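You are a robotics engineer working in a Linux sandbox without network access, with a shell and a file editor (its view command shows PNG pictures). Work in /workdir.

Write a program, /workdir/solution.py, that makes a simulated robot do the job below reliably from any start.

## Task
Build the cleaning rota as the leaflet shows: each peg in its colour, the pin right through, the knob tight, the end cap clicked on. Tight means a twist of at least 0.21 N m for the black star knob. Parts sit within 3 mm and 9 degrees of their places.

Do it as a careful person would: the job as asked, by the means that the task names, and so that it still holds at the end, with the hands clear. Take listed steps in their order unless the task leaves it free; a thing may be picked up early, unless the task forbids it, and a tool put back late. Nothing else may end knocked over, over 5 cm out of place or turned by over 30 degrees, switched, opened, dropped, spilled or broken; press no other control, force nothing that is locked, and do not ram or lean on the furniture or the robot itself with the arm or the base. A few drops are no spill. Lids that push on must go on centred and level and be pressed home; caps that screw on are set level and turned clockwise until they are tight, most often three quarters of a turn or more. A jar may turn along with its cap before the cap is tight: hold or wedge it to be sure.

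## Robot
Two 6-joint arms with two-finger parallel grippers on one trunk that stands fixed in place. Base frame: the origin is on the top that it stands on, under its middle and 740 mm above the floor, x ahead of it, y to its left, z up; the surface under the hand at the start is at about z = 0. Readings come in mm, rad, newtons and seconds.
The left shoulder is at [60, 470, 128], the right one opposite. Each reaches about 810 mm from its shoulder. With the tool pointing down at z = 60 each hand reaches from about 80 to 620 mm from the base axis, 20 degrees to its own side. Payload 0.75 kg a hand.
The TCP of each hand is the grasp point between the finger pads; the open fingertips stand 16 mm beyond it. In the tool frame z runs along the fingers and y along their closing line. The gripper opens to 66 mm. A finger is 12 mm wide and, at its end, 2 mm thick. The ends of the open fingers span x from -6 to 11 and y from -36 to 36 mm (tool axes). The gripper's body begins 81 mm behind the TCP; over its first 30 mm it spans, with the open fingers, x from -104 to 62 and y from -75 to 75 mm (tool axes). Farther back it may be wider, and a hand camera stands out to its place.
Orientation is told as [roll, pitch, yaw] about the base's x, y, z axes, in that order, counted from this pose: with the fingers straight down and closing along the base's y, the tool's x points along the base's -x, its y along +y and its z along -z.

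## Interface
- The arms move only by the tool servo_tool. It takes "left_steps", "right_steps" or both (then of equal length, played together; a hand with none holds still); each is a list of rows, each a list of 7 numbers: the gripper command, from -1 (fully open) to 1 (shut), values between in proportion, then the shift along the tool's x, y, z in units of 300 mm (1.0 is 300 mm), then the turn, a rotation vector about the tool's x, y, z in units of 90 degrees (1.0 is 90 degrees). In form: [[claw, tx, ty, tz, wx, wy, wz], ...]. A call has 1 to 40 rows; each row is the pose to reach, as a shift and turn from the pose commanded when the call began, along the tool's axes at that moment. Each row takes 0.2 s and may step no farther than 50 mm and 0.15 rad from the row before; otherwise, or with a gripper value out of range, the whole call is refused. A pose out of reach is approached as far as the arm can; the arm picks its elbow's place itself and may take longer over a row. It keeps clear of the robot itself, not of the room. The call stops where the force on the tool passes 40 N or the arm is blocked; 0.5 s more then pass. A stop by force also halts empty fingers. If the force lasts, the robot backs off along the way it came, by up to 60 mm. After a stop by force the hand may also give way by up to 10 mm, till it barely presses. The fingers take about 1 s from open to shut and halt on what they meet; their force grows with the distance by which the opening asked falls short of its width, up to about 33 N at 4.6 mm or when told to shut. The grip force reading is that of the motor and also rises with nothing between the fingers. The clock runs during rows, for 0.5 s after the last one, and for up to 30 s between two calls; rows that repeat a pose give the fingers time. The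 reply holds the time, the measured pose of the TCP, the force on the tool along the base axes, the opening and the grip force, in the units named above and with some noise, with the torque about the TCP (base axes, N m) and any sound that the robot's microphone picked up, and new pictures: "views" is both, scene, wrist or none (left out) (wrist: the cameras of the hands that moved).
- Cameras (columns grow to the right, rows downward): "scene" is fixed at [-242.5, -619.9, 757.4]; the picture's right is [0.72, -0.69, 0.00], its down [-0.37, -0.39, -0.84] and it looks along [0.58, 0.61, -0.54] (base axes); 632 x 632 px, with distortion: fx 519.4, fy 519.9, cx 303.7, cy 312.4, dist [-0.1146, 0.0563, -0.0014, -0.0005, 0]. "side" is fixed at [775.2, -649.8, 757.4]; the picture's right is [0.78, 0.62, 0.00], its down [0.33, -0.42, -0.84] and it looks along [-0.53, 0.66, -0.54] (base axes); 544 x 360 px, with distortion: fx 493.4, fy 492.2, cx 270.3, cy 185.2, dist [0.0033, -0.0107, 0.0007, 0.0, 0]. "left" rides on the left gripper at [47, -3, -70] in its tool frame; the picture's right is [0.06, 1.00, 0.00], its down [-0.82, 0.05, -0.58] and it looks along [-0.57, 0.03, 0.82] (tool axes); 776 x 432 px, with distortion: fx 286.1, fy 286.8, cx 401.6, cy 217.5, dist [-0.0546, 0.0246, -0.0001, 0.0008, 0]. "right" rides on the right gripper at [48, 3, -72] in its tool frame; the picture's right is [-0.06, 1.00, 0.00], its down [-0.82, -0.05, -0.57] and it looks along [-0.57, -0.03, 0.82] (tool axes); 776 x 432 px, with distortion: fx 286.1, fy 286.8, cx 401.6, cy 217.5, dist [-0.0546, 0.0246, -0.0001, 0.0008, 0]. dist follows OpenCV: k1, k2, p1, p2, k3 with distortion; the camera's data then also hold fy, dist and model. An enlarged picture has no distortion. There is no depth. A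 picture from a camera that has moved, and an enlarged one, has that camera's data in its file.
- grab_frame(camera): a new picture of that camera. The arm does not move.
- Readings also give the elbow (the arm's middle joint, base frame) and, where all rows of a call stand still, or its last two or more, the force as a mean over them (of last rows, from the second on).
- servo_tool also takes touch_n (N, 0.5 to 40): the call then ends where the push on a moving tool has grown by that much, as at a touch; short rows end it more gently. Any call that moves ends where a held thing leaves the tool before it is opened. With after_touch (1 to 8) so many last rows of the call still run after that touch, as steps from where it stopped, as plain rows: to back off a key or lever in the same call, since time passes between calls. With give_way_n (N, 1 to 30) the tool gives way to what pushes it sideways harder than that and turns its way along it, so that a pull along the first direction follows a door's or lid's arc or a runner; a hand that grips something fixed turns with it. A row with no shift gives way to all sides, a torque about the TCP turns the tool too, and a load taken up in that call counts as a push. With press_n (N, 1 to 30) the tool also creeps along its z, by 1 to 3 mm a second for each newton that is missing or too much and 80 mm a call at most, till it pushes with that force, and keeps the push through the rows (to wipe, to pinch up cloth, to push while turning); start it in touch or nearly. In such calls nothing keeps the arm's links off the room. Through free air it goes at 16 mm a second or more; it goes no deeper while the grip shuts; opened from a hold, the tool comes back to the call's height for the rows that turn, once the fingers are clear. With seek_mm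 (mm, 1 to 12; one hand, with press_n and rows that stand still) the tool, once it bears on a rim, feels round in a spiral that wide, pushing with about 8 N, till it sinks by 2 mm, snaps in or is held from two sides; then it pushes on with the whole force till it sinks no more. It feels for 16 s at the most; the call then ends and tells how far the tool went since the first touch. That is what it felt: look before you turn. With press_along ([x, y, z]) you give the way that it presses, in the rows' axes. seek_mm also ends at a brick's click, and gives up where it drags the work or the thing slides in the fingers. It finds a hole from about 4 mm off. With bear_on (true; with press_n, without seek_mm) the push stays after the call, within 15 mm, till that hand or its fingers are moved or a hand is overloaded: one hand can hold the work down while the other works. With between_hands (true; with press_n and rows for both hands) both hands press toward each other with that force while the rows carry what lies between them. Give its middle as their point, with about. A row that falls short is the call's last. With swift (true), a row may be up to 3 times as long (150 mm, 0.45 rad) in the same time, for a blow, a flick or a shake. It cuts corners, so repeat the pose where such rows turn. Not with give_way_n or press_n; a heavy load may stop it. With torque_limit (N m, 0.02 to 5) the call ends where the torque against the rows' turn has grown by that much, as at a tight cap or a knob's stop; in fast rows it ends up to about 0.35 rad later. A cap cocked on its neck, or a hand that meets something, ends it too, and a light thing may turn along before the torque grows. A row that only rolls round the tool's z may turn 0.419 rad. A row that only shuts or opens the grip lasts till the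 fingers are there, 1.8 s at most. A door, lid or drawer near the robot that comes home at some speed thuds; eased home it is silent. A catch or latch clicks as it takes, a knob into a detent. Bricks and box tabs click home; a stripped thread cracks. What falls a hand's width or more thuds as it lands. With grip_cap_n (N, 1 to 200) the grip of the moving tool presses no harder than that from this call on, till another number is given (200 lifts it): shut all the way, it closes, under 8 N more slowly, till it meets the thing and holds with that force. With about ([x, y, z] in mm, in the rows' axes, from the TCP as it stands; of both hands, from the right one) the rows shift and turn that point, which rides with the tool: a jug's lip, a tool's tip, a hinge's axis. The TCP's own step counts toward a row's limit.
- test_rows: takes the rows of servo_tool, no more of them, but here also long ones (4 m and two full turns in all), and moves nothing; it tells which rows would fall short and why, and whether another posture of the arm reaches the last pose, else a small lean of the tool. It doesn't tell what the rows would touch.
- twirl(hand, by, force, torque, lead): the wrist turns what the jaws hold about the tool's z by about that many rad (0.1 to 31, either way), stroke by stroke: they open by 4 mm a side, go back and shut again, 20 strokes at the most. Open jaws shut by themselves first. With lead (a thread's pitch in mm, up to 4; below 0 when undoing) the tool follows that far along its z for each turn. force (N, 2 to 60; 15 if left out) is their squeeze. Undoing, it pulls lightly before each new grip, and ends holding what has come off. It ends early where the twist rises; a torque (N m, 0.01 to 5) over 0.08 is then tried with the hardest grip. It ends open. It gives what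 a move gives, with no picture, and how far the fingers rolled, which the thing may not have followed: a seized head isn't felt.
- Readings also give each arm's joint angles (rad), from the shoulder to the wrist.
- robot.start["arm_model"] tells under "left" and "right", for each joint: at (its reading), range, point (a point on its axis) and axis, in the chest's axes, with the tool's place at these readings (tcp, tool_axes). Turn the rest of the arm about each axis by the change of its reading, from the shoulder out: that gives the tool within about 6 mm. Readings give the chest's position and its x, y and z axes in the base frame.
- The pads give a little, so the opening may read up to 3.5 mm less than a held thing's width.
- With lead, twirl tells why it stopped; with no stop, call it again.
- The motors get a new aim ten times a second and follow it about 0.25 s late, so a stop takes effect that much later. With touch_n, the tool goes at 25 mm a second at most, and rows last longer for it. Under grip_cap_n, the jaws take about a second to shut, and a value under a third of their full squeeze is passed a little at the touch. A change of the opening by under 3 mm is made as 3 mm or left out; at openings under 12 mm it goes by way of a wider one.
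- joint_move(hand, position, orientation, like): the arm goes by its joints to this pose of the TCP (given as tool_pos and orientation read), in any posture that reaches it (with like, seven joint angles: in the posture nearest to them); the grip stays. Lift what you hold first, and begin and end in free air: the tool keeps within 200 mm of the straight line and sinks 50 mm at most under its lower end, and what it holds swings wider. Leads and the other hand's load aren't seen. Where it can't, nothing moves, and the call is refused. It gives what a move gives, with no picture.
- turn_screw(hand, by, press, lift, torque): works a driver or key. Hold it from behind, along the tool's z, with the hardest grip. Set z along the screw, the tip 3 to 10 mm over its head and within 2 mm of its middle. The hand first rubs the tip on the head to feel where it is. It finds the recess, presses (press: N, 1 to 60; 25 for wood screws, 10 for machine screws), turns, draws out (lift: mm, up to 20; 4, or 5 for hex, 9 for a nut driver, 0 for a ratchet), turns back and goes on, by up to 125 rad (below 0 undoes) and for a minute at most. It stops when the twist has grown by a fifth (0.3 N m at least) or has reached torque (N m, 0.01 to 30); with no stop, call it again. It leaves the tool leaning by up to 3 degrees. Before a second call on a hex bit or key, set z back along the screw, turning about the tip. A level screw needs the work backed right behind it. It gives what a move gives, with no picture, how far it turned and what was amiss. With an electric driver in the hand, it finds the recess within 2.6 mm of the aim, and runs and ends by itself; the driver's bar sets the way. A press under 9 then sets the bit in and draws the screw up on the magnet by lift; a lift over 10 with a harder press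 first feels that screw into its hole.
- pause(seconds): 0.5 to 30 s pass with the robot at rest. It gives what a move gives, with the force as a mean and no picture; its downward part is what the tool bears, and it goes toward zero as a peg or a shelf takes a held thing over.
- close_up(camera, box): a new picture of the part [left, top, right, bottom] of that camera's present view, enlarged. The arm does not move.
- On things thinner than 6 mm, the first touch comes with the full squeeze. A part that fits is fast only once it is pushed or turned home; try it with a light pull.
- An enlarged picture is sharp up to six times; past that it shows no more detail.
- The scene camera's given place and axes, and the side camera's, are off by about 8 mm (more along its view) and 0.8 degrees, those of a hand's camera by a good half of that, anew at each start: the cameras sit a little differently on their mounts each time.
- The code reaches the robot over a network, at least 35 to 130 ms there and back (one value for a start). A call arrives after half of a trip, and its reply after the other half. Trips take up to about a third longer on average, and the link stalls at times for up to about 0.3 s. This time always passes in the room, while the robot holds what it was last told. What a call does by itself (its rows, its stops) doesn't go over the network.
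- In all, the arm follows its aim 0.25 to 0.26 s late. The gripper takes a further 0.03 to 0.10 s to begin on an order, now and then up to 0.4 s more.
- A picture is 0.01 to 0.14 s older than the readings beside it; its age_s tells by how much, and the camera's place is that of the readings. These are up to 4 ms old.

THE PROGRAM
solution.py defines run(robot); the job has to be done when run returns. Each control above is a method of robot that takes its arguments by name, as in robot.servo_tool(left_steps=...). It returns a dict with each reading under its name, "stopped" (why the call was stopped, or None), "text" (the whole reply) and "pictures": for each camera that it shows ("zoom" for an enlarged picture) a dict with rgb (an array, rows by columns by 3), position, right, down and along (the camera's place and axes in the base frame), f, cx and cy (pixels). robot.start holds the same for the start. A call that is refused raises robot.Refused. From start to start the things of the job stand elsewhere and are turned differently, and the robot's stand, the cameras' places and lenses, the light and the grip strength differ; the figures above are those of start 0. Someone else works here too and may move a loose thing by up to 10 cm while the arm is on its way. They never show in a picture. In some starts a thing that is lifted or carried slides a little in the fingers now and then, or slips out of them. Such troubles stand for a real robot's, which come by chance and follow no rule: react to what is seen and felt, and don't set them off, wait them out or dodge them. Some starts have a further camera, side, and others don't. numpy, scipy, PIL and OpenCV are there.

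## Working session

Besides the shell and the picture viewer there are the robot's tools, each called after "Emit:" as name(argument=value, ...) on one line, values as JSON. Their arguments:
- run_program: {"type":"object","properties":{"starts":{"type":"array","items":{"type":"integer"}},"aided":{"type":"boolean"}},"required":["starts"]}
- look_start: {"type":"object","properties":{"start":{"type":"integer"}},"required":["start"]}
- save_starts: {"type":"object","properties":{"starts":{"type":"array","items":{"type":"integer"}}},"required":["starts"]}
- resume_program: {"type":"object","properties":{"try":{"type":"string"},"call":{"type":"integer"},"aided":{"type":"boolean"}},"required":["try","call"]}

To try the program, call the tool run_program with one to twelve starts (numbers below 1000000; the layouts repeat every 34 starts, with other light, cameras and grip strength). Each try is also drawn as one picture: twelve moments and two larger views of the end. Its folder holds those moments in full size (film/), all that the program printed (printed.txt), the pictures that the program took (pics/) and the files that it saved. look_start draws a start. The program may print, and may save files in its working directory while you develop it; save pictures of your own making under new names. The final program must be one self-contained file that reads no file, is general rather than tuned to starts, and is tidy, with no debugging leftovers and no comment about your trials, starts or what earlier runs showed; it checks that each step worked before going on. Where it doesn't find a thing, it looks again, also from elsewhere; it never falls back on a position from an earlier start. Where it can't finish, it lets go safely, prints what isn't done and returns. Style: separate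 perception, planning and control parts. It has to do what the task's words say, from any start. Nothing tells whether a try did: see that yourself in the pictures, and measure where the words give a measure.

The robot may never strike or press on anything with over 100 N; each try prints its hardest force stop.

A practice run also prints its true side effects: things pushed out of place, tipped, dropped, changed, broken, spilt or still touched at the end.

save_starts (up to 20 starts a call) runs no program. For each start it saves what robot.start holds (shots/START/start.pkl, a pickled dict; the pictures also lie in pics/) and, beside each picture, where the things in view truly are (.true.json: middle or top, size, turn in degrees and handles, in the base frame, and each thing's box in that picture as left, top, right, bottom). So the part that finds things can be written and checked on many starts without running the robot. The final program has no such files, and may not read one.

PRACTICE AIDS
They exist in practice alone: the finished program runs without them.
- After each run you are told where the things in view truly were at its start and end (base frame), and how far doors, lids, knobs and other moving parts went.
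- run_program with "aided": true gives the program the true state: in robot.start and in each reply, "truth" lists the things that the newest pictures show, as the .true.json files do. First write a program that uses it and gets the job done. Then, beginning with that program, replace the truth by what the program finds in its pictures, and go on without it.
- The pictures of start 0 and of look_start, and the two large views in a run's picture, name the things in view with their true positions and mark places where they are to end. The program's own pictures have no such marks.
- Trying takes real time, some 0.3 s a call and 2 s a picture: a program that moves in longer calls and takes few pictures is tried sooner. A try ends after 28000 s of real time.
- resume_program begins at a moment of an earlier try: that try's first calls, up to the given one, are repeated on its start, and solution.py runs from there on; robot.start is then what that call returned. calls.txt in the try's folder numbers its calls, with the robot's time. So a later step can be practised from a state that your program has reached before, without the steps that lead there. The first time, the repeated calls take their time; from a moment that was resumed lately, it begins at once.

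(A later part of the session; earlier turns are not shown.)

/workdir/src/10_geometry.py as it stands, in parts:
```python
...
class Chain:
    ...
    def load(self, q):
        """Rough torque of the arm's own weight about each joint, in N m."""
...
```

```bash
cd /workdir && cat src/30_views.py src/35_colour.py src/40_fit.py; cat dev/trace.py dev/xlib.py dev/jm.py dev/ev.py dev/resume.py dev/tr.py dev/fits.py
```

```text
# ======================================================================================
# Perception: hand cameras and their calibration
# ======================================================================================

class HandModel:
    """Where a hand and its camera truly are for given joint readings."""

    SPREAD = np.r_[np.radians([1, 0.5, 0.5, 2.5, 1.5, 2.5]), np.radians([0, 0.02, 0.05, 0.1, 0.1, 0]),
                   3, 3, 6, np.radians([0.35, 0.35, 0.35]), 2, 2, 1, np.radians([0.4, 0.4, 0])]

    def __init__(self, chain, mount):
        self.chain, self.given_mount = chain, mount
        self.adjust(np.zeros(len(self.SPREAD)))

    def adjust(self, errors):
        """Takes the errors of joints, sag, camera mount and arm base, in units of SPREAD."""
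        self.errors = errors
        self.offset, self.sag, shift, turn, slide, lean = np.split(errors * self.SPREAD, [6, 12, 15, 18, 21])
        self.mount = self.given_mount @ pose(shift, rot_of(turn))
        self.base = turned(pose(slide), rot_of(lean), self.chain.shoulder)

    def tool(self, angles):
        return self.base @ self.chain.forward(angles + self.offset + self.sag * self.chain.load(angles))

    def camera(self, angles):
        return self.tool(angles) @ self.mount

    def as_read(self, shift):
        """A true shift, in the axes that the readings are given in."""
        return shift @ self.base[:3, :3] @ rot(2, self.offset[0])

    def solve(self, tool):
        angles = self.chain.solve(inverse(self.base) @ tool) - self.offset
        return angles - self.sag * self.chain.load(angles)


class View:
    """One undistorted picture of a hand's camera, with the readings it was taken at."""

    def __init__(self, picture, hand, read, opening):
        self.hand, self.read, self.opening, self.exposure = hand, read, opening, 1.0
        self.focal = np.array([picture["f"], picture.get("fy", picture["f"])])
        self.centre = np.array([picture["cx"], picture["cy"]]) - 0.5
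        self.rgb = np.ascontiguousarray(picture["rgb"], np.uint8)
        self.size = np.array(self.rgb.shape[1::-1])
        if picture.get("dist") is not None:
            lens = np.vstack([np.c_[np.diag(self.focal), self.centre], UP])
            maps = cv2.initUndistortRectifyMap(lens, np.array(picture["dist"], float), None, lens,
                                               tuple(self.size), cv2.CV_32FC1)
            self.rgb = cv2.remap(self.rgb, *maps, cv2.INTER_CUBIC, borderMode=cv2.BORDER_REPLICATE)
        self.locate()

    def locate(self):
        self.tool = self.hand.tool(self.read)
        self.camera = self.tool @ self.hand.mount
        self.eye = self.camera[:3, 3]
        fingers = self.cover(apply(self.tool, finger_pieces(self.opening)))
        self.free = cv2.dilate(fingers, None, iterations=int(2 + self.focal[0] / 200)) == 0
        self.free[[0, 1, -2, -1]] = self.free[:, [0, 1, -2, -1]] = False

    def cover(self, pieces):
        """The mask of the pixels that show these convex pieces."""
        mask = np.zeros(self.rgb.shape[:2], np.uint8)
        for corners in pieces:
            cv2.fillConvexPoly(mask, cv2.convexHull(np.rint(self.project(corners)).astype(np.int32)), 1)
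        return mask

    def specks(self):
        """Rays, sizes and descriptors of the small marks in the picture."""
        sift = cv2.SIFT_create(900, contrastThreshold=0.025, enable_precise_upscale=True)
        keys, marks = sift.detectAndCompute(cv2.cvtColor(self.rgb, cv2.COLOR_RGB2GRAY),
                                            self.free.astype(np.uint8))
        spots = np.array([(*key.pt, key.size) for key in keys]).reshape(-1, 3)
        small = spots[:, 2] < 10
        rays = self.local_rays(spots[small, :2])
        return rays, spots[small, 2] * rays[:, 2] ** 1.5, unit(np.sqrt(marks[small])) if keys else None

    def edges(self):
        """For each pixel, its edge's doubled direction, scaled up to 127 by how plain the edge is."""
        tones = np.log(cv2.GaussianBlur(self.rgb.astype(np.float32), (0, 0), 0.7) + 30)
        tones += tones - tones.mean(2, keepdims=True)
        dx, dy = (cv2.Sobel(tones, -1, *order, scale=1 / 8) for order in ((1, 0), (0, 1)))
        doubled = np.dstack([(dx * dx - dy * dy).sum(2), (2 * dx * dy).sum(2)])
        size = length(doubled)
        return (127 * doubled / (cv2.dilate(size, None) * 0.3 + size * 0.7 + 0.05 ** 2)[..., None]).astype(np.int8)

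    def labels(self):
        return name_colours(self.rgb, self.hand.table * self.exposure)

    def shows(self, middle, radius):
        """About how much of a ball is in the picture and clear of the fingers."""
        around = middle + radius * np.vstack([np.zeros(3), np.eye(3), -np.eye(3)]) * 0.7
        return (read_at(self.free, self.project(around)) & (self.depth(around) > 30)).mean()

    def depth(self, points):
        return (points - self.eye) @ self.camera[:3, 2]

    def project(self, points):
        local = (points - self.eye) @ self.camera[:3, :3]
        return local[..., :2] / np.maximum(local[..., 2:], 5.0) * self.focal + self.centre

    def local_rays(self, pixels):
        flat = (pixels - self.centre) / self.focal
        return unit(np.concatenate([flat, np.ones(flat.shape[:-1] + (1,))], -1))

    def at_height(self, pixels, z):
        rays = self.local_rays(pixels) @ self.camera[:3, :3].T
        return self.eye + rays * (z - self.eye[2]) / np.minimum(rays[..., 2:], -0.05)


class Ties:
    """Pairs of rays from two views that show the same speck of texture."""

    def __init__(self, views):
        self.views = views
        specks = [(k, *view.specks) for k, view in enumerate(views) if len(view.specks[0]) > 10]
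        found = []
        for (a, rays_a, sizes_a, marks_a), (b, rays_b, sizes_b, marks_b) in itertools.combinations(specks, 2):
            if 30 < length(views[a].eye - views[b].eye) < 600:
                gap = 1 - marks_a @ marks_b.T
                best, (first, second) = gap.argmin(1), np.partition(gap, 1, axis=1)[:, :2].T
                good = (first < 0.55 * second) & (gap.argmin(0)[best] == np.arange(len(best)))
                found.append((np.tile([a, b], (good.sum(), 1)),
                              np.stack([rays_a[good], rays_b[best[good]]], 1),
                              sizes_a[good] / sizes_b[best[good]]))
        self.which, self.rays, self.growth = map(np.concatenate, zip(*found))

    def cameras(self):
        return np.array([view.hand.camera(view.read) for view in self.views])

    def cross(self, cameras):
        """Where each pair of rays meets, by which angle they miss, how well they fix the
        point's height (rad per mm) and whether the point is believable."""
        eyes = cameras[self.which, :3, 3]
        a, b = np.einsum("nkij,nkj->kni", cameras[self.which, :3, :3], self.rays)
        base, normal = eyes[:, 1] - eyes[:, 0], np.cross(a, b)
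        off_a, off_b = np.cross(base, a), np.cross(base, b)
        miss = (base * normal).sum(1) / np.hypot(length(off_a), length(off_b))
        far_a, far_b = ((off * normal).sum(1) / (normal ** 2).sum(1) for off in (off_b, off_a))
        points = (eyes.sum(1) + far_a[:, None] * a + far_b[:, None] * b) / 2
        sound = ((np.minimum(far_a, far_b) > 100) & (np.maximum(far_a, far_b) < 900) & (points[:, 2] > -80)
                 & (abs(np.log(abs(self.growth * far_a / far_b))) < 0.55))
        return points, miss, length(normal) / np.hypot(far_a, far_b), sound


def calibrate(hands, views, board=None):
    """Fits the hand models so that all views agree with each other and with the height of the
    board's sheet. Returns the points that the views share."""
    ties, nudge = Ties(views), 1e-3

    def cross(errors):
        for hand, share in zip(hands, np.split(errors, len(hands))):
            hand.adjust(share)
        return ties.cross(ties.cameras())

    errors = np.concatenate([hand.errors for hand in hands])
    for scale in np.geomspace(0.05 if board is None else 0.004, 0.001, 7):
        points, miss, grip, sound = cross(errors)
        level = sound & (abs(points[:, 2] - BOARD_TOP) < 8) & (board is not None)
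        if board is not None:
            level &= (abs(apply(inverse(board), points)[:, :2]) < 105).all(1)
        tries = [cross(errors + step) for step in nudge * np.eye(len(errors) + 1)[:, 1:]]
        tries = np.array([np.r_[t[1][sound], (grip * (t[0][:, 2] - BOARD_TOP))[level]] for t in tries])
        slopes, change = (tries[1:] - tries[0]) / nudge, 0 * errors
        for _ in range(12):
            weighted = slopes * 0.2 * scale ** 2 / (scale ** 2 + (tries[0] + change @ slopes) ** 2) ** 2
            change = -np.linalg.solve(weighted @ slopes.T + np.eye(len(errors)), weighted @ tries[0] + errors)
        errors = errors + change
    points, miss, grip, sound = cross(errors)
    for view in views:
        view.locate()
    return points[sound & (abs(miss) < 0.0015) & (grip > 3e-4)]

# ======================================================================================
# Perception: colours
# ======================================================================================

PAINTS = COLOURS + ["grey", "table", "wood", "teal", "cream", "steel", "ink", None]
# How much a pixel that is named by one paint speaks for another; plain paints show as mere edges.
ALIKE = {"white": {"grey": 0.8}, "black": {"grey": 0.6}, "cream": {"white": 1, "grey": 0.8},
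         "steel": {"white": 1, "grey": 1, "black": 0.7, "wood": 0.4}, "orange": {"wood": 0.3}, "wood": {"orange": 0.6},
         "teal": {"blue": 0.5, "black": 0.6}}
LIKENESS = np.array([[ALIKE.get(a, {}).get(b, a == b) for b in PAINTS] for a in PAINTS], np.float32)
PLAIN = np.array([paint in ("ink", None) for paint in PAINTS])
UNPAINTED = PLAIN + 0.6 * np.array([paint == "steel" for paint in PAINTS])
SHADE = np.array([{"ink": 1, "cream": -1}.get(paint, 0) for paint in PAINTS])


def name_colours(rgb, table):
    """The paint of each pixel, judged against the colour that the table has for this camera."""
    balance = (np.array([0.915, 1.0, 0.885]) / table).astype(np.float32)
    red, green, blue = cv2.split(cv2.GaussianBlur(rgb * balance, (0, 0), 0.8))
    light = (red + green + blue) / 3
    warm, sunny = (red - green) / (light + 0.15), ((red + green) / 2 - blue) / (light + 0.15)
    depth, hue = cv2.cartToPolar(warm, sunny, angleInDegrees=True)
    faded = light / (light + 0.15)
    rules = [("white", rgb.min(2) > 235),
             ("table", (np.hypot(warm + 0.1 * faded, 0.7 * (sunny - 0.09 * faded)) < 0.055 * faded) & (light > 0.22)),
             ("black", (depth < 0.18) & (light < 0.55)),
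             ("grey", (depth < 0.18) & (light < 0.95)),
             ("white", depth < 0.18),
             ("red", ((hue < 40) | (hue > 345)) & (depth > 0.3)),
             ("orange", (hue < 64) & (depth > 0.72)),
             ("yellow", (hue > 70) & (hue < 115) & (depth > 0.48)),
             ("wood", (hue < 115) | (hue > 345)),
             ("green", hue < 190), ("teal", hue < 233), ("blue", hue < 272)]
    return np.select([rule for _, rule in rules], [PAINTS.index(paint) for paint, _ in rules],
                     PAINTS.index("purple")).astype(np.uint8)


def table_colour(views):
    """The commonest colour where these views meet the table."""
    pixels, colours = np.mgrid[4:views[0].size[0]:8, 4:views[0].size[1]:8].reshape(2, -1).T, []
    for view in views:
        x, y, _ = view.at_height(pixels, 0).T
        on_table = (x > 0) & (x < 480) & (y > -380) & (y < 750) & read_at(view.free, pixels)
        colours.append(read_at(cv2.blur(view.rgb, (5, 5)), pixels[on_table]))
    colours = np.vstack(colours).astype(float)
    colours = colours[(colours.min(1) > 50) & (colours.max(1) < 245)]
    tints = np.log(colours[:, ::2] / colours[:, 1:2])
    greenish = tints.sum(1) < np.percentile(tints.sum(1), 50)
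    for reach in (0.1, 0.06, 0.04):
        greenish = length(tints - np.median(tints[greenish], 0)) < reach
    return np.median(colours[greenish], 0)


def read_at(image, pixels):
    """The image's values at the nearest pixels."""
    column, row = np.moveaxis(np.rint(pixels).astype(int), -1, 0)
    return image[row.clip(0, image.shape[0] - 1), column.clip(0, image.shape[1] - 1)]


# ======================================================================================
# Perception: fitting a shape's edges to views
# ======================================================================================

class Outline:
    """Points along those edges of a shape that a view can show, with their outward normals."""

    def __init__(self, shape, place, view, screens=(), lenient=False):
        spacing = 3 * length(apply(place, shape.middle) - view.eye) / view.focal[0]
        points, tangents, paints = shape.rims(place, view.project, spacing)
        seen = read_at(view.free, view.project(points)) & (view.depth(points) > 30)
        seen[seen] = ~shape.hides(place, view.eye, points[seen], -0.2)
        for thing in screens:
            seen[seen] = ~thing.shape.hides(thing.place, view.eye, points[seen], 1.0)
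        self.view, self.points, self.paints, self.share = view, points[seen], paints[seen], seen.mean()
        along = unit(view.project(self.points + 0.1 * unit(tangents[seen])) - view.project(self.points))
        self.normals = along[:, ::-1] * [-1, 1]
        if lenient:
            plain = (np.minimum(*self.sides(view.project(self.points))) < 0.5) | (UNPAINTED[self.paints] > 0)
            self.points, self.paints, self.normals = self.points[plain], self.paints[plain], self.normals[plain]

    def sides(self, pixels):
        """How like each edge's paint the picture is just inside and just outside of it."""
        return [LIKENESS[self.paints, read_at(self.view.labels, pixels + step * self.normals)] for step in (-2.0, 2.5)]

    def support(self, points):
        """From 0 to 1: how well the picture shows the right edge at each of the moved points."""
        pixels, (nx, ny) = self.view.project(points), self.normals.T
        edge = (read_at(self.view.edges, pixels) * np.c_[nx * nx - ny * ny, 2 * nx * ny]).sum(-1).clip(0) / 127
        return (0.25 + 0.75 * edge) * (0.25 + 0.75 * self.painted(pixels))

    def painted(self, pixels):
        return np.maximum(np.subtract(*self.sides(pixels)), UNPAINTED[self.paints])

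    def offsets(self, reach):
        """How far out along its normal each edge shows in the picture, and how surely."""
        steps = np.arange(-reach - 0.5, reach + 0.6, 0.5)
        pixels = self.view.project(self.points) + steps[:, None, None] * self.normals
        across = self.normals[:, ::-1] * [-1, 1]
        profile = np.mean([cv2.remap(self.view.rgb, (pixels + k * across).astype(np.float32), None,
                                     cv2.INTER_CUBIC) for k in (-1, 0, 1)], 0)
        slope = 2 * ndimage.gaussian_filter1d(profile, 1.3, 0, 1, mode="nearest") / (profile.mean((0, 2))[:, None] + 30)
< truncated 10 characters >rength = length(slope) * (slope.sum(-1) * SHADE[self.paints] >= 0)
        low, peak, high = strength[:-2], strength[1:-1], strength[2:]
        merit = ((peak > low) & (peak >= high)) * peak ** 2 / (peak ** 2 + 0.06 ** 2) \
            * (0.3 + 0.7 * self.painted(pixels[1:-1]))
        best = (merit * np.exp(-(steps[1:-1, None] / reach) ** 2)).argmax(0), np.arange(len(self.points))
        fine = 0.25 * (high - low)[best] / np.maximum((2 * peak - low - high)[best], 1e-6)
        return steps[1:-1][best[0]] + fine.clip(-0.5, 0.5), merit[best]


class Fit:
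    """Moves a shape from a guessed place to where it best matches some views. The spread tells
    how far it may shift along, and turn about, the axes of a frame, by default one at its middle.
    A lenient fit leaves out the edges that lie before something of the same colour."""

    def __init__(self, shape, place, views, spread, frame=None, screens=(), lenient=False):
        self.shape, self.guess, self.screens, self.lenient = shape, place, screens, lenient
        self.spread, middle = np.r_[spread[:3], np.radians(spread[3:])], apply(place, shape.middle)
        self.frame, self.twist = pose(middle) if frame is None else frame, np.zeros(6)
        merits = [view.shows(middle, shape.radius) / length(view.eye - middle) for view in views]
        self.views = [views[k] for k in np.argsort(merits)[-7:]]

    def placed(self, twist):
        twist = twist * self.spread
        move = pose(twist[..., :3], Rotation.from_rotvec(twist[..., 3:]).as_matrix())
        return self.frame @ move @ inverse(self.frame) @ self.guess

    @property
    def place(self):
        return trued(self.placed(self.twist))

    def outlines(self):
        outlines = [Outline(self.shape, self.place, view, self.screens, self.lenient) for view in self.views]
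        return [outline for outline in outlines if len(outline.points) > 5]

    def search(self, tries=400):
        chance = np.random.default_rng(0)
        for width in (1.0, 0.4, 0.15):
            twists = self.twist + width * np.vstack([np.zeros(6), chance.normal(size=(tries, 6))])
            moves, total = self.placed(twists) @ inverse(self.place), np.zeros(len(twists))
            for outline in self.outlines():
                total += outline.support(outline.points @ moves[:, :3, :3].transpose(0, 2, 1)
                                         + moves[:, None, :3, 3]).sum(1)
            self.twist = twists[total.argmax()] * (self.spread > 0)
        return self

    def refine(self, *close_ups):
        self.views = [*self.views, *close_ups]
        for reach in (3.5, 2.5, 2.0):
            moves = self.placed(self.twist + 1e-3 * np.eye(6)) @ inverse(self.place)
            slopes, offsets, merits = [np.zeros((0, 7))], [[]], [[]]
            for outline in self.outlines():
                pixels = outline.view.project(outline.points)
                shifts = [outline.view.project(apply(move, outline.points)) - pixels for move in moves]
                # The last unknown is by how much blur and glare swell all the edges.
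                slopes.append(np.c_[1e3 * (shifts * outline.normals).sum(-1).T, np.full(len(pixels), 0.2)])
                offset, merit = outline.offsets(reach)
                offsets.append(offset)
                merits.append(merit)
            slopes, offsets, merits = map(np.concatenate, (slopes, offsets, merits))
            change = np.zeros(7)
            for scale in (reach / 2, reach / 3, 0.6, 0.6):
                weighted = slopes.T * 3 * merits / (1 + ((offsets - slopes @ change) / scale) ** 2) ** 1.5
                change = np.linalg.solve(weighted @ slopes + np.eye(7), weighted @ offsets - np.r_[self.twist, 0])
            self.twist = self.twist + change[:6]
        outlines = self.outlines()
        self.seen = sum(outline.share for outline in outlines)
        self.score = sum(o.share * o.support(o.points).mean() for o in outlines) / (self.seen + 0.02)
        return self


import pickle as _pk, time as _tm, traceback as _tb, os as _os, resource as _rs
from PIL import Image as _Im
TAG = ['']
_T = open('trace.txt', 'w'); _N = [0]; _ST = {}; _FITS = []
def _draw(fit, v, size=256):
    m = apply(fit.place, fit.shape.middle); c = v.project(m); r = min(330, max(20, 1.5*fit.shape.radius*v.focal[0]/max(v.depth(m), 30))); k = size/2/r
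    c = np.clip(c, [r*.5, r*.5], v.size-r*.5)
    im = cv2.warpAffine(v.rgb, np.array([[k, 0, size/2-k*c[0]], [0, k, size/2-k*c[1]]]), (size, size), flags=cv2.INTER_CUBIC)
    for p in v.project(Outline(fit.shape, fit.place, v, fit.screens).points): cv2.circle(im, tuple(int(a) for a in np.rint((p-c)*k+size/2)), 0 if k < 1.5 else 1, (255, 0, 255), -1)
    return im
def _fmt(a):
    if isinstance(a, Fit):
        _N[0] += 1
        if a.views:
            im = _draw(a, a.views[-1]); cv2.putText(im, '%d %.2f' % (_N[0], a.score), (3, 14), 0, 0.5, (0, 255, 255)); _FITS.append((_N[0], cv2.imencode('.jpg', im)[1], a.guess, a.place, [getattr(v, 'call', 0) for v in a.views]))
        return '#%d s%.2f v%.2f' % (_N[0], a.score, a.seen)
    if isinstance(a, (float, np.floating)): return '%.1f' % a
    if isinstance(a, np.ndarray): return '['+' '.join('%.1f' % x for x in a.ravel()).replace('-0.0', '0').replace(' 0.0', ' 0')+']'
    return str(a)
def TRACE(*a): _T.write('%d %s\n' % (len(LOG.log)-1, ' '.join(map(_fmt, a)))); _T.flush()
def _plain(th): return [s.corners for s in th.shape.solids], th.place
def STATE(b):
    sc = b.scene
    _ST[len(LOG.log)-1] = _pk.loads(_pk.dumps(dict(call=len(LOG.log)-1, arm=b.arms.index(b.arm),
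        arms=[dict(aim=a.aim, slack=a.slack, asked_opening=a.asked_opening) for a in b.arms],
        load=b.load and (b.held.name, b.load.place), hands=[(h.errors, getattr(h, 'table', None)) for h in b.hands],
        parts={p.name: {k: v for k, v in vars(p).items() if k in ('place', 'score', 'built', 'done', 'handled', 'refuted', 'setbacks')} for p in sc.parts+sc.holders+[sc.board]},
        fixed=[_plain(t) for t in sc.fixed], clutter=[_plain(t) for t in sc.clutter])))
    _ST['maps'] = sc.bare, sc.tidy
    return 't%.0f cpu%.0f' % (b.arm.reply['t'], _tm.process_time())
def RESUME(b):
    if _RES is None: return False
    S, maps = _RES['state'], _RES['maps']; sc = b.scene
    for a, d, (e, t) in zip(b.arms, S['arms'], S['hands']): a.note(LOG.now); vars(a).update(d); a.hand.adjust(e); a.hand.table = t
    b.arm = b.arms[S['arm']]
    for p in sc.parts+sc.holders+[sc.board]: vars(p).update(S['parts'][p.name])
    sc.fixed, sc.clutter = ([Thing(Shape([Solid(c) for c in cs]), pl) for cs, pl in S[k]] for k in ('fixed', 'clutter'))
    if S.get('load'): b.held = sc.named[S['load'][0]]; b.load = Thing(b.held.shape, S['load'][1])
    b.calibrated = True; b.surveys = 1
    if not _RES.get('survey'):
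        def skip():
            del b.survey, b.free_hand
            if b.held: b.insert(b.held)
        b.survey = skip; b.free_hand = lambda: None
    sc.bare, sc.tidy = (m.astype(float) for m in maps)
    return True
_B = []; _bi = Builder.__init__
def _binit(s, *a): _bi(s, *a); _B.append(s)
Builder.__init__ = _binit
_vi = View.__init__
def _vinit(s, *a): _vi(s, *a); s.call = len(LOG.log)-1
View.__init__ = _vinit
class _Log:
    def __init__(s, robot):
        s._r = robot; s.now = s.start = robot.start; s.Refused = robot.Refused
        if _RES: s.start = _RES['start']
        s.log = [('start', {}, s._strip(s.start), '')]
    def _strip(s, r):
        d = {k: v for k, v in r.items() if k != 'pictures'}
        d['pictures'] = {c: {k: v for k, v in p.items() if k != 'rgb'} for c, p in r.get('pictures', {}).items()}
        d['wall'] = _tm.time(); d['cpu'] = _tm.process_time()
        return d
    def __getattr__(s, name):
        f = getattr(s._r, name)
        def g(**kw):
            if _B: STATE(_B[0])
            r = f(**kw); s.log.append((name, kw, s._strip(r), TAG[0]))
            for k in r:
                if 'sound' in k or 'hear' in k: TRACE('SOUND', r[k])
            return r
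        return g
_run = run
def run(robot):
    global LOG, _RES
    _RES = None
    if robot.start['t'] > 1:
        import base64, zlib
        _RES = _pk.loads(zlib.decompress(base64.b64decode(_RESUME[min(_RESUME, key=lambda k: length(np.subtract(k, [*robot.start["left_tool_pos"], *robot.start["right_tool_pos"], robot.start["t"]])))])))
    LOG = _Log(robot)
    try: _run(LOG)
    except Exception: print(_tb.format_exc()[-400:]); TRACE('CRASH', _tb.format_exc())
    finally:
        TRACE('END cpu %.0f mem %d' % (_tm.process_time(), _rs.getrusage(0).ru_maxrss/1024))
        _pk.dump(LOG.log, open('log.pkl', 'wb')); _ST['maps'] = [m.astype(np.float16) for m in _ST['maps']]; _pk.dump(_ST, open('state.pkl', 'wb')); _pk.dump(_FITS, open('fits.pkl', 'wb'))

def truth(name):
    for t in LOG.log[-1][2].get('truth', []):
        if name in t['name']: return '%s %d %d %d y%d t%d' % (name, *t['centre'], t['yaw'], t['tilt'])
    return name + ' -'
def extra(r): return ' / '.join(l for l in r['text'].split('\n') if not l.startswith(('left_', 'right_', 'chest', 't:', 'left joints')))[:400]
def force(arm): return np.array(arm.reply[arm.side + '_ft_force'])
def begin(robot):
    b = Builder(robot); RESUME(b); return b, b.arm
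_PREV = {}
def kicked(but='purple'):
    o = []
    for t in LOG.log[-1][2].get('truth', []):
        n = t['name'].split()[0]
        if 'room' in t['name'] and n != but:
            v = np.r_[t['centre'], t['yaw'], t['tilt']]
            if n in _PREV and 39 < _PREV[n][2] < 44 and _PREV[n][4] < 10:
                d = v - _PREV[n]; d[3] = (d[3] + 180) % 360 - 180
                if abs(d[:3]).max() > 3 or abs(d[3]) > 3: o.append('%s%s' % (n[:3], '!' if abs(d[:3]).max() > 8 else '%d' % d[3]))
            _PREV[n] = v
    return o
def seated(): return sum(39 < v[2] < 44 and v[4] < 10 for v in _PREV.values())
def watch(*a):
    if k := kicked(): TRACE('KICK', *a, k, truth('disc'), truth('purple'))
    if seated() < 2: raise Setback('gone')
def jmove(arm, aim):
    tool = arm.chain.forward(aim)
    like = np.zeros(7); like[Chain.JOINTS] = aim * arm.chain.sign
    r = arm.robot.joint_move(hand=arm.side, position=tool[:3, 3].tolist(), orientation=Rotation.from_matrix(tool[:3, :3] @ TOOL_DOWN).as_euler('xyz').tolist(), like=like.tolist())
    arm.note(r)
    if r['stopped']: TRACE('STOP', r['stopped'])
    arm.aim, arm.slack = aim, np.clip(arm.slack + (aim - arm.aim) / arm.band(aim), -1, 1)
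def jslide(arm, shift, point):
    band, jacobian = arm.band(arm.angles), arm.chain.jacobian(arm.angles, point)
    per_mm, order = np.linalg.inv(jacobian)[:, :3], np.zeros(3)
    for _ in range(60):
        pull = arm.slack * band + per_mm @ order
        moved = pull - np.clip(pull, -band, band)
        order += 0.7 * (arm.hand.as_read(shift) - jacobian[:3] @ moved)
    jmove(arm, arm.chain.solve(shifted(arm.chain.forward(arm.aim), order)))
def f2(v): return '[' + ' '.join('%.2f' % x for x in v) + ']'
import sys,pickle,numpy as np,re
np.set_printoptions(precision=1,suppress=True,linewidth=200)
for a in sys.argv[1:]:
    run,rng,*names=a.split(':');L=pickle.load(open(f'/workdir/runs/{run}/log.pkl','rb'));lo,hi=map(int,rng.split('-'));print('==',a)
    T={}
    for l in open(f'/workdir/runs/{run}/trace.txt'):
        w=l.split()
        if len(w)>2 and w[1] in('down','more'):T[int(w[0])]=' '.join(w[2:])
    t0=0
    for n in range(lo,hi+1):
        name,kw,r,_=L[n]
        if 't' not in r: continue
        h='right' if 'right_steps' in kw or kw.get('hand')=='right' else 'left'
        tr=' '.join('%s %d %d %d y%d t%d'%(k[:3],*t['centre'],t['yaw'],t['tilt']) for k in names for t in r.get('truth',[]) if k in t['name'])
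        print(n,name[0]+h[0],'%.1f'%(r['t']-t0) if t0 else '',*r[h+'_tool_pos'],('d %.1f %.1f %.1f'%tuple(np.subtract(r[h+'_tool_pos'],kw['position']))) if 'position' in kw else '','|',T.get(n,''),'|',tr);t0=r['t']
import sys,pickle,re,numpy as np
def short(n):
    w=n.split();return w[0] if 'room' in n else w[-1]
for run in sys.argv[1:]:
    L=pickle.load(open(f'/workdir/runs/{run}/log.pkl','rb'));T={}
    for l in open(f'/workdir/runs/{run}/trace.txt'):
        m=re.match(r'(\d+) ([A-Z].*)',l)
        if m: T.setdefault(int(m[1]),[]).append(m[2])
    last={};cur='';print('==',run,end='');prev=''
    for n,(name,kw,r,tag) in enumerate(L):
        o=[]
        for t in r.get('truth',[]):
            k=short(t['name']);v=np.r_[t['centre'],t['yaw'],t['tilt']]
            if k in last and k!=cur:
                d=v-last[k][1];d[3]=(d[3]+180)%360-180
                if abs(d[:3]).max()>(2.5 if k in('disc','board') else 5) or (k in('disc','board') and abs(d[3])>1.5): o.append('%s(%d) %s'%(k,n-last[k][0],' '.join('%d'%x for x in d)))
                elif k in('disc','board'): last[k]=(n,last[k][1]);continue
            last[k]=(n,v)
        if o:
            h='right' if 'right_steps' in kw or kw.get('hand')=='right' else 'left'
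            print('\n   %d [%s z%.0f w%.0f]'%(n,h[0],r[h+'_tool_pos'][2],r[h+'_width']),'; '.join(o),end='');prev='e'
        for s in T.get(n,[]):
            w=s.split()
            if w[0] in('SETBACK','STOP','SOUND','CRASH','END') or 'UNCONF' in s:
                print('\n%d %s'%(n,s[:75]),end='');prev='e'
                if w[0]=='SETBACK': cur=''
            elif w[0]!='SURVEY':
                cur=w[0].lower();w=[x for x in w if x!='PEG'];print(('\n' if prev!='p' else ' | ')+'%d %s %s%.0f%s'%(n,cur,w[1][0].upper(),float(w[2]),'>'*('relay' in s)),end='');prev='p'
    print()
import sys,pickle,zlib,base64
R={}
for a in sys.argv[1:]:
    run,call,*s=a.split(':');call=int(call)
    S=pickle.load(open(f'/workdir/runs/{run}/state.pkl','rb'));maps=S.pop('maps');L=pickle.load(open(f'/workdir/runs/{run}/log.pkl','rb'));r=L[call][2]
    R[(*r['left_tool_pos'],*r['right_tool_pos'],r['t'])]=base64.b64encode(zlib.compress(pickle.dumps(dict(state=S[call],maps=maps,start=L[0][2],survey=bool(s)))))
    print(a,[l.strip() for l in open(f'/workdir/runs/{run}/calls.txt') if l[0].isdigit() and abs(float(l.split()[1])-r['t'])<.06])
open('/workdir/dev/res.py','w').write('_RESUME = %r\n'%R)
import sys,pickle,numpy as np
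L=pickle.load(open(f'/workdir/runs/{sys.argv[1]}/log.pkl','rb'));a,b=map(int,sys.argv[2].split('-'));last=None
for n,(name,kw,r,tag) in list(enumerate(L))[a:b+1]:
    h='right' if 'right_steps' in kw or kw.get('hand')=='right' else 'left'
    o=['%s %d %d %d y%d t%d'%(k,*t['centre'],t['yaw'],t['tilt']) for k in sys.argv[3:] for t in r.get('truth',[]) if k in t['name']]
    if o!=last or b-a<25: print(n,r.get(h+'_tool_pos'),r.get(h+'_ft_force'),r.get(h+'_width'),'|',' | '.join(o))
    last=o
import sys;from common import *
ims=[]
for a in sys.argv[1:]:
    if 'start' in a: F={f[0]:f for f in pickle.load(open(f'/workdir/runs/{a}/fits.pkl','rb'))};continue
    r=list(map(int,a.split('-')));ims+=[cv2.imdecode(F[k][1],1) for k in range(r[0],r[-1]+1) if k in F]
sheet(ims,min(6,len(ims)),'/tmp/a.png')
```

```bash
cd /workdir/dev && cat lib.py && grep -n "twist\|SETBACK\|STOP" ../runs/030_start1/trace.txt | cut -c1-200 | head -20; grep -n "twist\|SETBACK\|STOP" ../runs/030_start27/trace.txt | cut -c1-200 | head -30; ls ../runs | tail -20; df -h /workdir | tail -1
```

```text
import glob,os,sys,time
def TRACE(*a): pass
for f in sorted(glob.glob('/workdir/src/*.py')): exec(compile(open(f).read(),f,'exec'))
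from common import *
np.set_printoptions(precision=2,suppress=True,linewidth=170)
def mkhands(d):
    H={}
    for h in ('left','right'):
        c=Chain(d['arm_model'][h],d['chest position'])
        q=c.read(d[h+'_joint angles'],d[h+'_tool_pos'],d[h+'_orientation']);p=d['pictures'][h]
        H[h]=HandModel(c,inverse(c.forward(q))@pose(p['position'],Rotation.from_matrix(np.c_[p['right'],p['down'],p['along']]).as_matrix()))
    return H
def loadrun(run,tags=None):
    L=pickle.load(open(f'/workdir/runs/{run}/log.pkl','rb'));H=mkhands(L[0][2])
    files={c:sorted(glob.glob(f'/workdir/runs/{run}/pics/*_{c}.png'),key=lambda f:int(os.path.basename(f).split('_')[0])) for c in ('left','right','zoom','scene','side')}
    V=[];last=None
    for c in files:
        k=sum(c in r['pictures'] for _,_,r,_ in L);files[c]=files[c][len(files[c])-k:] if k else []
    for n,(name,kw,r,tag) in enumerate(L):
        if 'left_tool_pos' in r: last=r
        for c,p in r['pictures'].items():
            f=files[c].pop(0) if files[c] else None;h=kw['camera'] if c=='zoom' else c
            if f and h in H and (tags is None or tag in tags) and name!='start':
                q=H[h].chain.read(last[h+'_joint angles'],last[h+'_tool_pos'],last[h+'_orientation'])
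                v=View(dict(p,rgb=np.array(Image.open(f))[...,:3]),H[h],q,last[h+'_width']);v.tag=tag;v.side=h;v.file=f;v.call=n;v.zoom=c=='zoom';v.exposure=.77 if v.zoom else 1;V.append(v)
    return L,H,V
401:561   twist 5.5 False 5.5 0.01 25.9 [-0.2 0.4 2.1] [-0.8 -0.9 0.1] knob 293 387 96 y-92 t0 board 303 385 55 y-102 t0
403:567 SETBACK knob row 2 steps farther than a row can; nothing moved
422:639   twist 5.5 False 5.5 0.05 26.3 [0.8 0.4 2.1] [3.5 -1.0 3.6] knob 293 387 95 y-45 t0 board 303 385 55 y-103 t0
424:647   twist 5.5 False 5.5 -0.06 26.6 [1.0 0.3 2.0] [3.9 -2.0 0.2] knob 292 387 94 y0 t0 board 301 384 55 y-103 t0
426:653 SETBACK knob row 2 steps farther than a row can; nothing moved
444:716 SETBACK orange peg the fingers cannot get at it
460:785 SETBACK red peg the fingers missed it
230:336 SETBACK black peg it is not where it was
246:407 SETBACK black peg row 9 steps farther than a row can; nothing moved
429:713   twist 5.5 False 5.5 0.11 24.0 [0.1 -0.8 2.9] [-2.9 4.1 0.3] knob 188 144 96 y-110 t0 board 198 145 55 y-84 t0
431:720   twist 5.5 False -0.0 0.05 24.8 [0.4 0.5 -0.5] [-3.2 6.3 -0.3] knob 188 144 96 y-110 t0 board 198 145 55 y-84 t0
433:727   twist 5.5 False -0.0 -0.03 24.6 [0.2 1.0 1.1] [-1.2 4.9 3.0] knob 188 144 96 y-110 t0 board 198 145 55 y-84 t0
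435:734   twist 5.5 False -0.0 -0.02 24.6 [0.4 0.3 -0.2] [2.8 -4.3 -0.4] knob 189 144 96 y-110 t0 board 199 145 55 y-84 t0
437:740   twist 5.5 False -0.0 -0.02 24.6 [0.4 -0.1 0.5] [1.5 -5.8 3.4] knob 189 144 96 y-110 t0 board 199 145 55 y-84 t0
439:746   twist 5.5 False -0.0 -0.01 24.6 [0.5 -0.2 -0.2] [-3.5 6.3 0.4] knob 189 144 96 y-110 t0 board 199 145 55 y-84 t0
441:751   twist 5.5 False -0.0 -0.04 24.6 [0.3 0.7 -0.1] [2.3 -5.3 4.4] knob 189 144 96 y-110 t0 board 199 145 55 y-84 t0
443:758   twist 5.5 False -0.0 0.01 24.6 [0.4 -0.4 0] [-4.9 8.0 -0.5] knob 189 144 96 y-110 t0 board 199 145 55 y-84 t0
445:765   twist 5.5 False -0.0 -0.02 24.3 [0.2 0.7 1.6] [-3.4 7.4 -0.3] knob 189 144 96 y-110 t0 board 199 145 55 y-84 t0
447:771 SETBACK knob row 2 steps farther than a row can; nothing moved
466:838   twist 5.5 False 0.0 0.01 24.6 [0 0.3 0.2] [1.0 -5.2 1.1] knob 189 144 96 y-111 t0 board 199 145 55 y-84 t0
468:843   twist 5.5 False 0.0 -0.01 24.8 [0.6 0 -0.1] [-1.3 3.1 -0.4] knob 189 144 96 y-111 t0 board 199 145 55 y-84 t0
470:848   twist 5.5 False 0.0 -0.06 24.6 [0.5 0.7 0] [0.7 -4.7 2.7] knob 189 144 96 y-111 t0 board 199 145 55 y-84 t0
472:855   twist 5.5 False 0.0 -0.05 24.6 [0.6 -0.1 0.1] [2.9 -7.9 0.3] knob 189 144 96 y-111 t0 board 199 145 55 y-84 t0
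474:862   twist 5.5 False 0.0 0.03 24.6 [0.4 0.1 0.1] [-0.3 0.7 -0.9] knob 189 144 96 y-110 t0 board 199 145 55 y-84 t0
476:867   twist 5.5 False 0.0 0.00 24.6 [0.7 0.3 0.2] [0.2 -2.5 -0.1] knob 189 144 96 y-110 t0 board 199 145 55 y-84 t0
478:872   twist 5.5 False 0.0 -0.07 24.6 [0.6 0.2 -0.1] [1.2 -4.4 0.8] knob 189 144 96 y-110 t0 board 199 145 55 y-84 t0
480:879   twist 5.5 False 0.0 -0.01 24.6 [0.7 1.0 0] [1.0 -6.8 2.5] knob 189 144 96 y-110 t0 board 199 145 55 y-84 t0
482:884   twist 5.5 False 0.0 -0.03 24.6 [0.8 0.2 0.1] [3.0 -9.4 -0.4] knob 189 144 96 y-110 t0 board 199 145 55 y-84 t0
484:889   twist 5.5 False 0.0 -0.01 24.6 [1.0 0.2 0.6] [-3.3 8.6 1.0] knob 190 144 96 y-110 t0 board 199 145 55 y-84 t0
486:895   twist 5.5 False 0.0 0.02 24.6 [0.9 0.5 0] [-5.9 9.4 -0.3] knob 190 144 96 y-110 t0 board 200 145 55 y-84 t0
488:902   twist 5.5 False 0.0 0.02 24.6 [1.2 0.1 0] [2.0 -4.9 0] knob 190 143 96 y-111 t0 board 200 144 55 y-84 t0
490:909   twist 5.5 False 0.0 0.05 24.6 [1.0 -0.4 0.4] [0.0 3.9 0.9] knob 190 143 96 y-110 t0 board 200 144 55 y-84 t0
492:915   twist 5.5 False 0.0 0.01 24.6 [1.0 0.3 0.1] [3.8 -8.7 -0.6] knob 191 144 96 y-110 t0 board 201 145 55 y-84 t0
493:917 SETBACK knob it does not get tight
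020_start12
020_start2
020_start4
020_start5
020_start7
021_start0
022_start0
023_start0
024_start0
025_start0
026_start0
027_start0
028_start0
029_start0
030_start1
030_start12
030_start17
030_start2
030_start27
030_start4
/dev/vda        252G  5.3G   76G   7% /
```

```bash
cd /workdir/dev && grep -n "twist\|SETBACK\|STOP\|shut\|KNOB" ../runs/029_start0/trace.txt | cut -c1-200 | tail -22; for r in 1 2 4 12 17 27; do echo $r; grep -A3 "^[0-9]* [A-Z]" ../runs/030_start$r/trace.txt | grep "shut\| left \| right " | awk '{printf "%s %s ", $2, $3}' | sed 's/shut//g; s/left//g; s/right//g; s/PEG//g' | tr -s ' '; echo; done
cat > t62.py <<'E'
from lib import *
for run,call in (('030_start1',567),('030_start1',653),('030_start27',771),('030_start27',407)):
    S=pickle.load(open(f'/workdir/runs/{run}/state.pkl','rb'))[call];L=pickle.load(open(f'/workdir/runs/{run}/log.pkl','rb'))
    a=S['arms'][S['arm']];print(run,call,a, L[call][2]['left_joint angles'])
    for n in range(call-3,call+1):
        kw=L[n][1];print('  ',n,L[n][0],len(kw.get('left_steps',[])),np.array(kw.get('left_steps',[[0]*7]))[-1]*[1,300,300,300,90,90,90],L[n][2]['left_tool_pos'],L[n][2]['left_width'])
E
python3 t62.py
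```

```text
15:16   shut 17.1 [0.5 0.7 0.7] [-0.1 0.2 -0.7]
32:35 KNOB left 0.0 0.2  t795 cpu4
34:42   shut 28.5 [-0.8 0.2 -0.4] [0.3 -0.9 0.4]
49:64   twist 5.5 False 5.5 0.01 25.5 [0.1 0 1.7] [0.9 -1.7 1.7] knob 318 367 96 y102 t0 board 328 367 55 y-89 t0
51:71   twist 5.5 False 5.5 0.01 25.8 [1.3 -0.5 0.6] [-3.6 1.8 -1.5] knob 317 367 95 y148 t0 board 327 368 55 y-90 t0
53:78   twist 5.5 False 5.5 0.02 25.8 [1.0 -1.7 1.4] [-3.9 1.7 -2.0] knob 316 369 94 y-163 t0 board 326 369 55 y-91 t0
55:85   twist 5.5 False 5.5 0.04 25.1 [0.6 -0.8 0.5] [0.4 0.8 -2.6] knob 315 370 93 y-109 t0 board 325 370 56 y-91 t0
57:93   twist 5.5 False 5.4 -0.01 25.1 [2.1 -1.0 1.9] [2.1 -1.1 -1.0] knob 312 371 92 y-64 t0 board 322 371 55 y-92 t0
59:101   twist 5.5 False 5.4 0.07 26.6 [1.0 -0.3 -0.1] [-5.5 1.8 -0.2] knob 311 371 90 y-18 t0 board 321 371 55 y-92 t0
61:109 STOP stopped in row 20 (left hand): the torque grew by the amount asked; the commanded pose is now the measured one
62:109   twist 5.5 True 5.2 -0.27 26.6 [-0.7 -0.2 1.1] [0.4 1.6 -0.2] knob 312 371 89 y39 t0 board 322 371 55 y-92 t0
64:116 STOP stopped in row 5 (left hand): the torque grew by the amount asked; the commanded pose is now the measured one
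65:116   twist 0.6 True 0.5 -0.04 27.0 [0.0 0.3 -0.5] [-0.2 0.4 0.4] knob 312 371 89 y38 t0 board 322 371 55 y-92 t0
67:122 STOP stopped in row 4 (left hand): the torque grew by the amount asked; the commanded pose is now the measured one
68:122   twist 0.5 True 0.5 -0.02 26.6 [0.5 -0.1 0.1] [-1.2 0.2 -0.8] knob 312 371 89 y38 t0 board 322 371 55 y-92 t0
72:133   shut 14.8 [0.4 -0.1 -0.1] [-0.6 0 0]
91:164   shut 4.9 [0.2 0.1 -0.6] [0.1 0.4 -0.1]
1
SPACER 29.9 DISC 27.4 POINTER 20.9 PIN 14.5 WHITE 19.6 GREEN 19.4 RED 19.6 BLUE 19.4 BLUE 19.4 BLACK 19.4 YELLOW 19.4 ORANGE 19.4 PURPLE 19.4 COLLAR 16.8 KNOB 28.8 RED 23.2 
2
SPACER 30.7 DISC 27.2 POINTER 20.8 PIN 14.4 WHITE 19.5 WHITE 19.2 GREEN 19.5 RED 19.5 BLUE 19.5 BLUE 19.5 BLACK 19.5 YELLOW 19.5 ORANGE 19.5 PURPLE 19.5 BLACK 0.0 BLACK WHITE 19.5 WHITE 19.5 
4
SPACER 28.7 DISC 27.1 POINTER 20.8 PIN 14.5 WHITE 19.5 GREEN 19.5 RED 19.5 BLUE 19.5 BLACK 19.5 BLACK 19.1 YELLOW 19.1 ORANGE 19.5 PURPLE 19.5 RED 22.8 RED 23.1 WHITE 0.0 
12
SPACER 30.2 SPACER 30.8 DISC 27.4 POINTER 21.0 PIN 14.6 WHITE 19.6 WHITE WHITE 19.6 RED 19.6 RED 19.6 BLUE 19.6 BLACK 19.6 YELLOW 19.6 ORANGE 19.6 PURPLE 19.6 GREEN 19.6 
17
SPACER 30.1 DISC 27.3 DISC 27.3 DISC 27.3 DISC 27.3 
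27
SPACER 30.2 DISC 27.3 POINTER 20.8 PIN 14.6 WHITE 19.4 GREEN 19.4 RED 19.4 BLUE 19.7 BLACK BLACK 19.4 ORANGE 19.7 PURPLE 19.4 YELLOW 19.4 BLACK 19.7 BLACK 19.4 COLLAR 17.6 KNOB 28.9 
030_start1 567 {'aim': array([-0.3 , -0.24,  2.28, -0.07,  1.13, -2.75]), 'slack': array([ 1.  , -0.51, -1.  ,  0.29,  1.  , -0.56]), 'asked_opening': 35.6} [0.304, -0.237, 0.0, 2.285, 0.072, 1.129, 2.758]
   564 servo_tool 20 [-0.12 -0.   -0.    0.    0.    0.   45.  ] [292.1, 383.7, 94.3] 37.0
   565 servo_tool 1 [-0.12  0.    0.    0.    0.    0.    0.  ] [292.1, 383.9, 94.2] 37.0
   566 servo_tool 2 [-0.12  1.16 -0.77 -4.91  0.    0.   -0.  ] [292.1, 384.2, 96.3] 37.0
   567 servo_tool 2 [1. 0. 0. 0. 0. 0. 0.] [291.9, 383.8, 96.6] 26.6
030_start1 653 {'aim': array([-0.3 , -0.27,  2.3 , -0.08,  1.11, -2.77]), 'slack': array([ 1.  , -0.93, -1.  ,  0.32,  1.  , -0.49]), 'asked_opening': 36.4} [0.297, -0.262, 0.0, 2.307, 0.082, 1.107, 2.768]
   650 servo_tool 20 [-0.12 -0.    0.    0.   -0.   -0.   45.  ] [290.6, 384.1, 94.4] 36.6
   651 servo_tool 1 [-0.12  0.    0.    0.    0.    0.    0.  ] [290.6, 384.1, 94.4] 36.6
   652 servo_tool 2 [-0.12  0.76 -0.64 -5.25  0.    0.   -0.  ] [290.0, 384.3, 96.8] 36.6
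   653 servo_tool 2 [1. 0. 0. 0. 0. 0. 0.] [290.0, 384.2, 96.9] 27.4
030_start27 771 {'aim': array([-1.17,  0.1 ,  1.89, -0.05,  1.21, -2.75]), 'slack': array([ 1.  , -0.05, -1.  ,  0.3 ,  1.  ,  1.  ]), 'asked_opening': 34.1} [1.173, 0.098, 0.0, 1.892, 0.056, 1.213, 2.747]
   768 servo_tool 1 [-0.12  0.    0.    0.    0.    0.    0.  ] [185.6, 142.5, 96.5] 37.3
   769 servo_tool 2 [-0.12  0.34 -1.91 -4.15 -0.   -0.   -0.  ] [185.5, 143.5, 97.6] 37.3
   770 servo_tool 3 [-0.12  0.18 -0.88 -0.27 -0.   -0.    0.  ] [186.4, 142.7, 98.6] 37.3
   771 servo_tool 2 [1. 0. 0. 0. 0. 0. 0.] [186.1, 142.8, 99.5] 25.1
030_start27 407 {'aim': array([-1.05,  0.66,  0.99, -0.25,  1.45,  0.77]), 'slack': array([-1., -1.,  1., -1.,  1.,  1.]), 'asked_opening': 0} [1.049, 0.67, 0.0, 0.998, 0.239, 1.433, -0.761]
   404 servo_tool 2 [1. 0. 0. 0. 0. 0. 0.] [484.3, 39.0, 22.5] 19.4
   405 servo_tool 4 [  1.   -13.63 -16.49 -49.99  -0.     0.     0.  ] [483.8, 38.2, 54.4] 19.4
   406 servo_tool 1 [1. 0. 0. 0. 0. 0. 0.] [483.9, 38.1, 54.9] 19.4
   407 servo_tool 20 [  1.   188.   -81.56 -60.87  15.04  21.45  96.37] [288.4, -21.6, 102.5] 19.4
```

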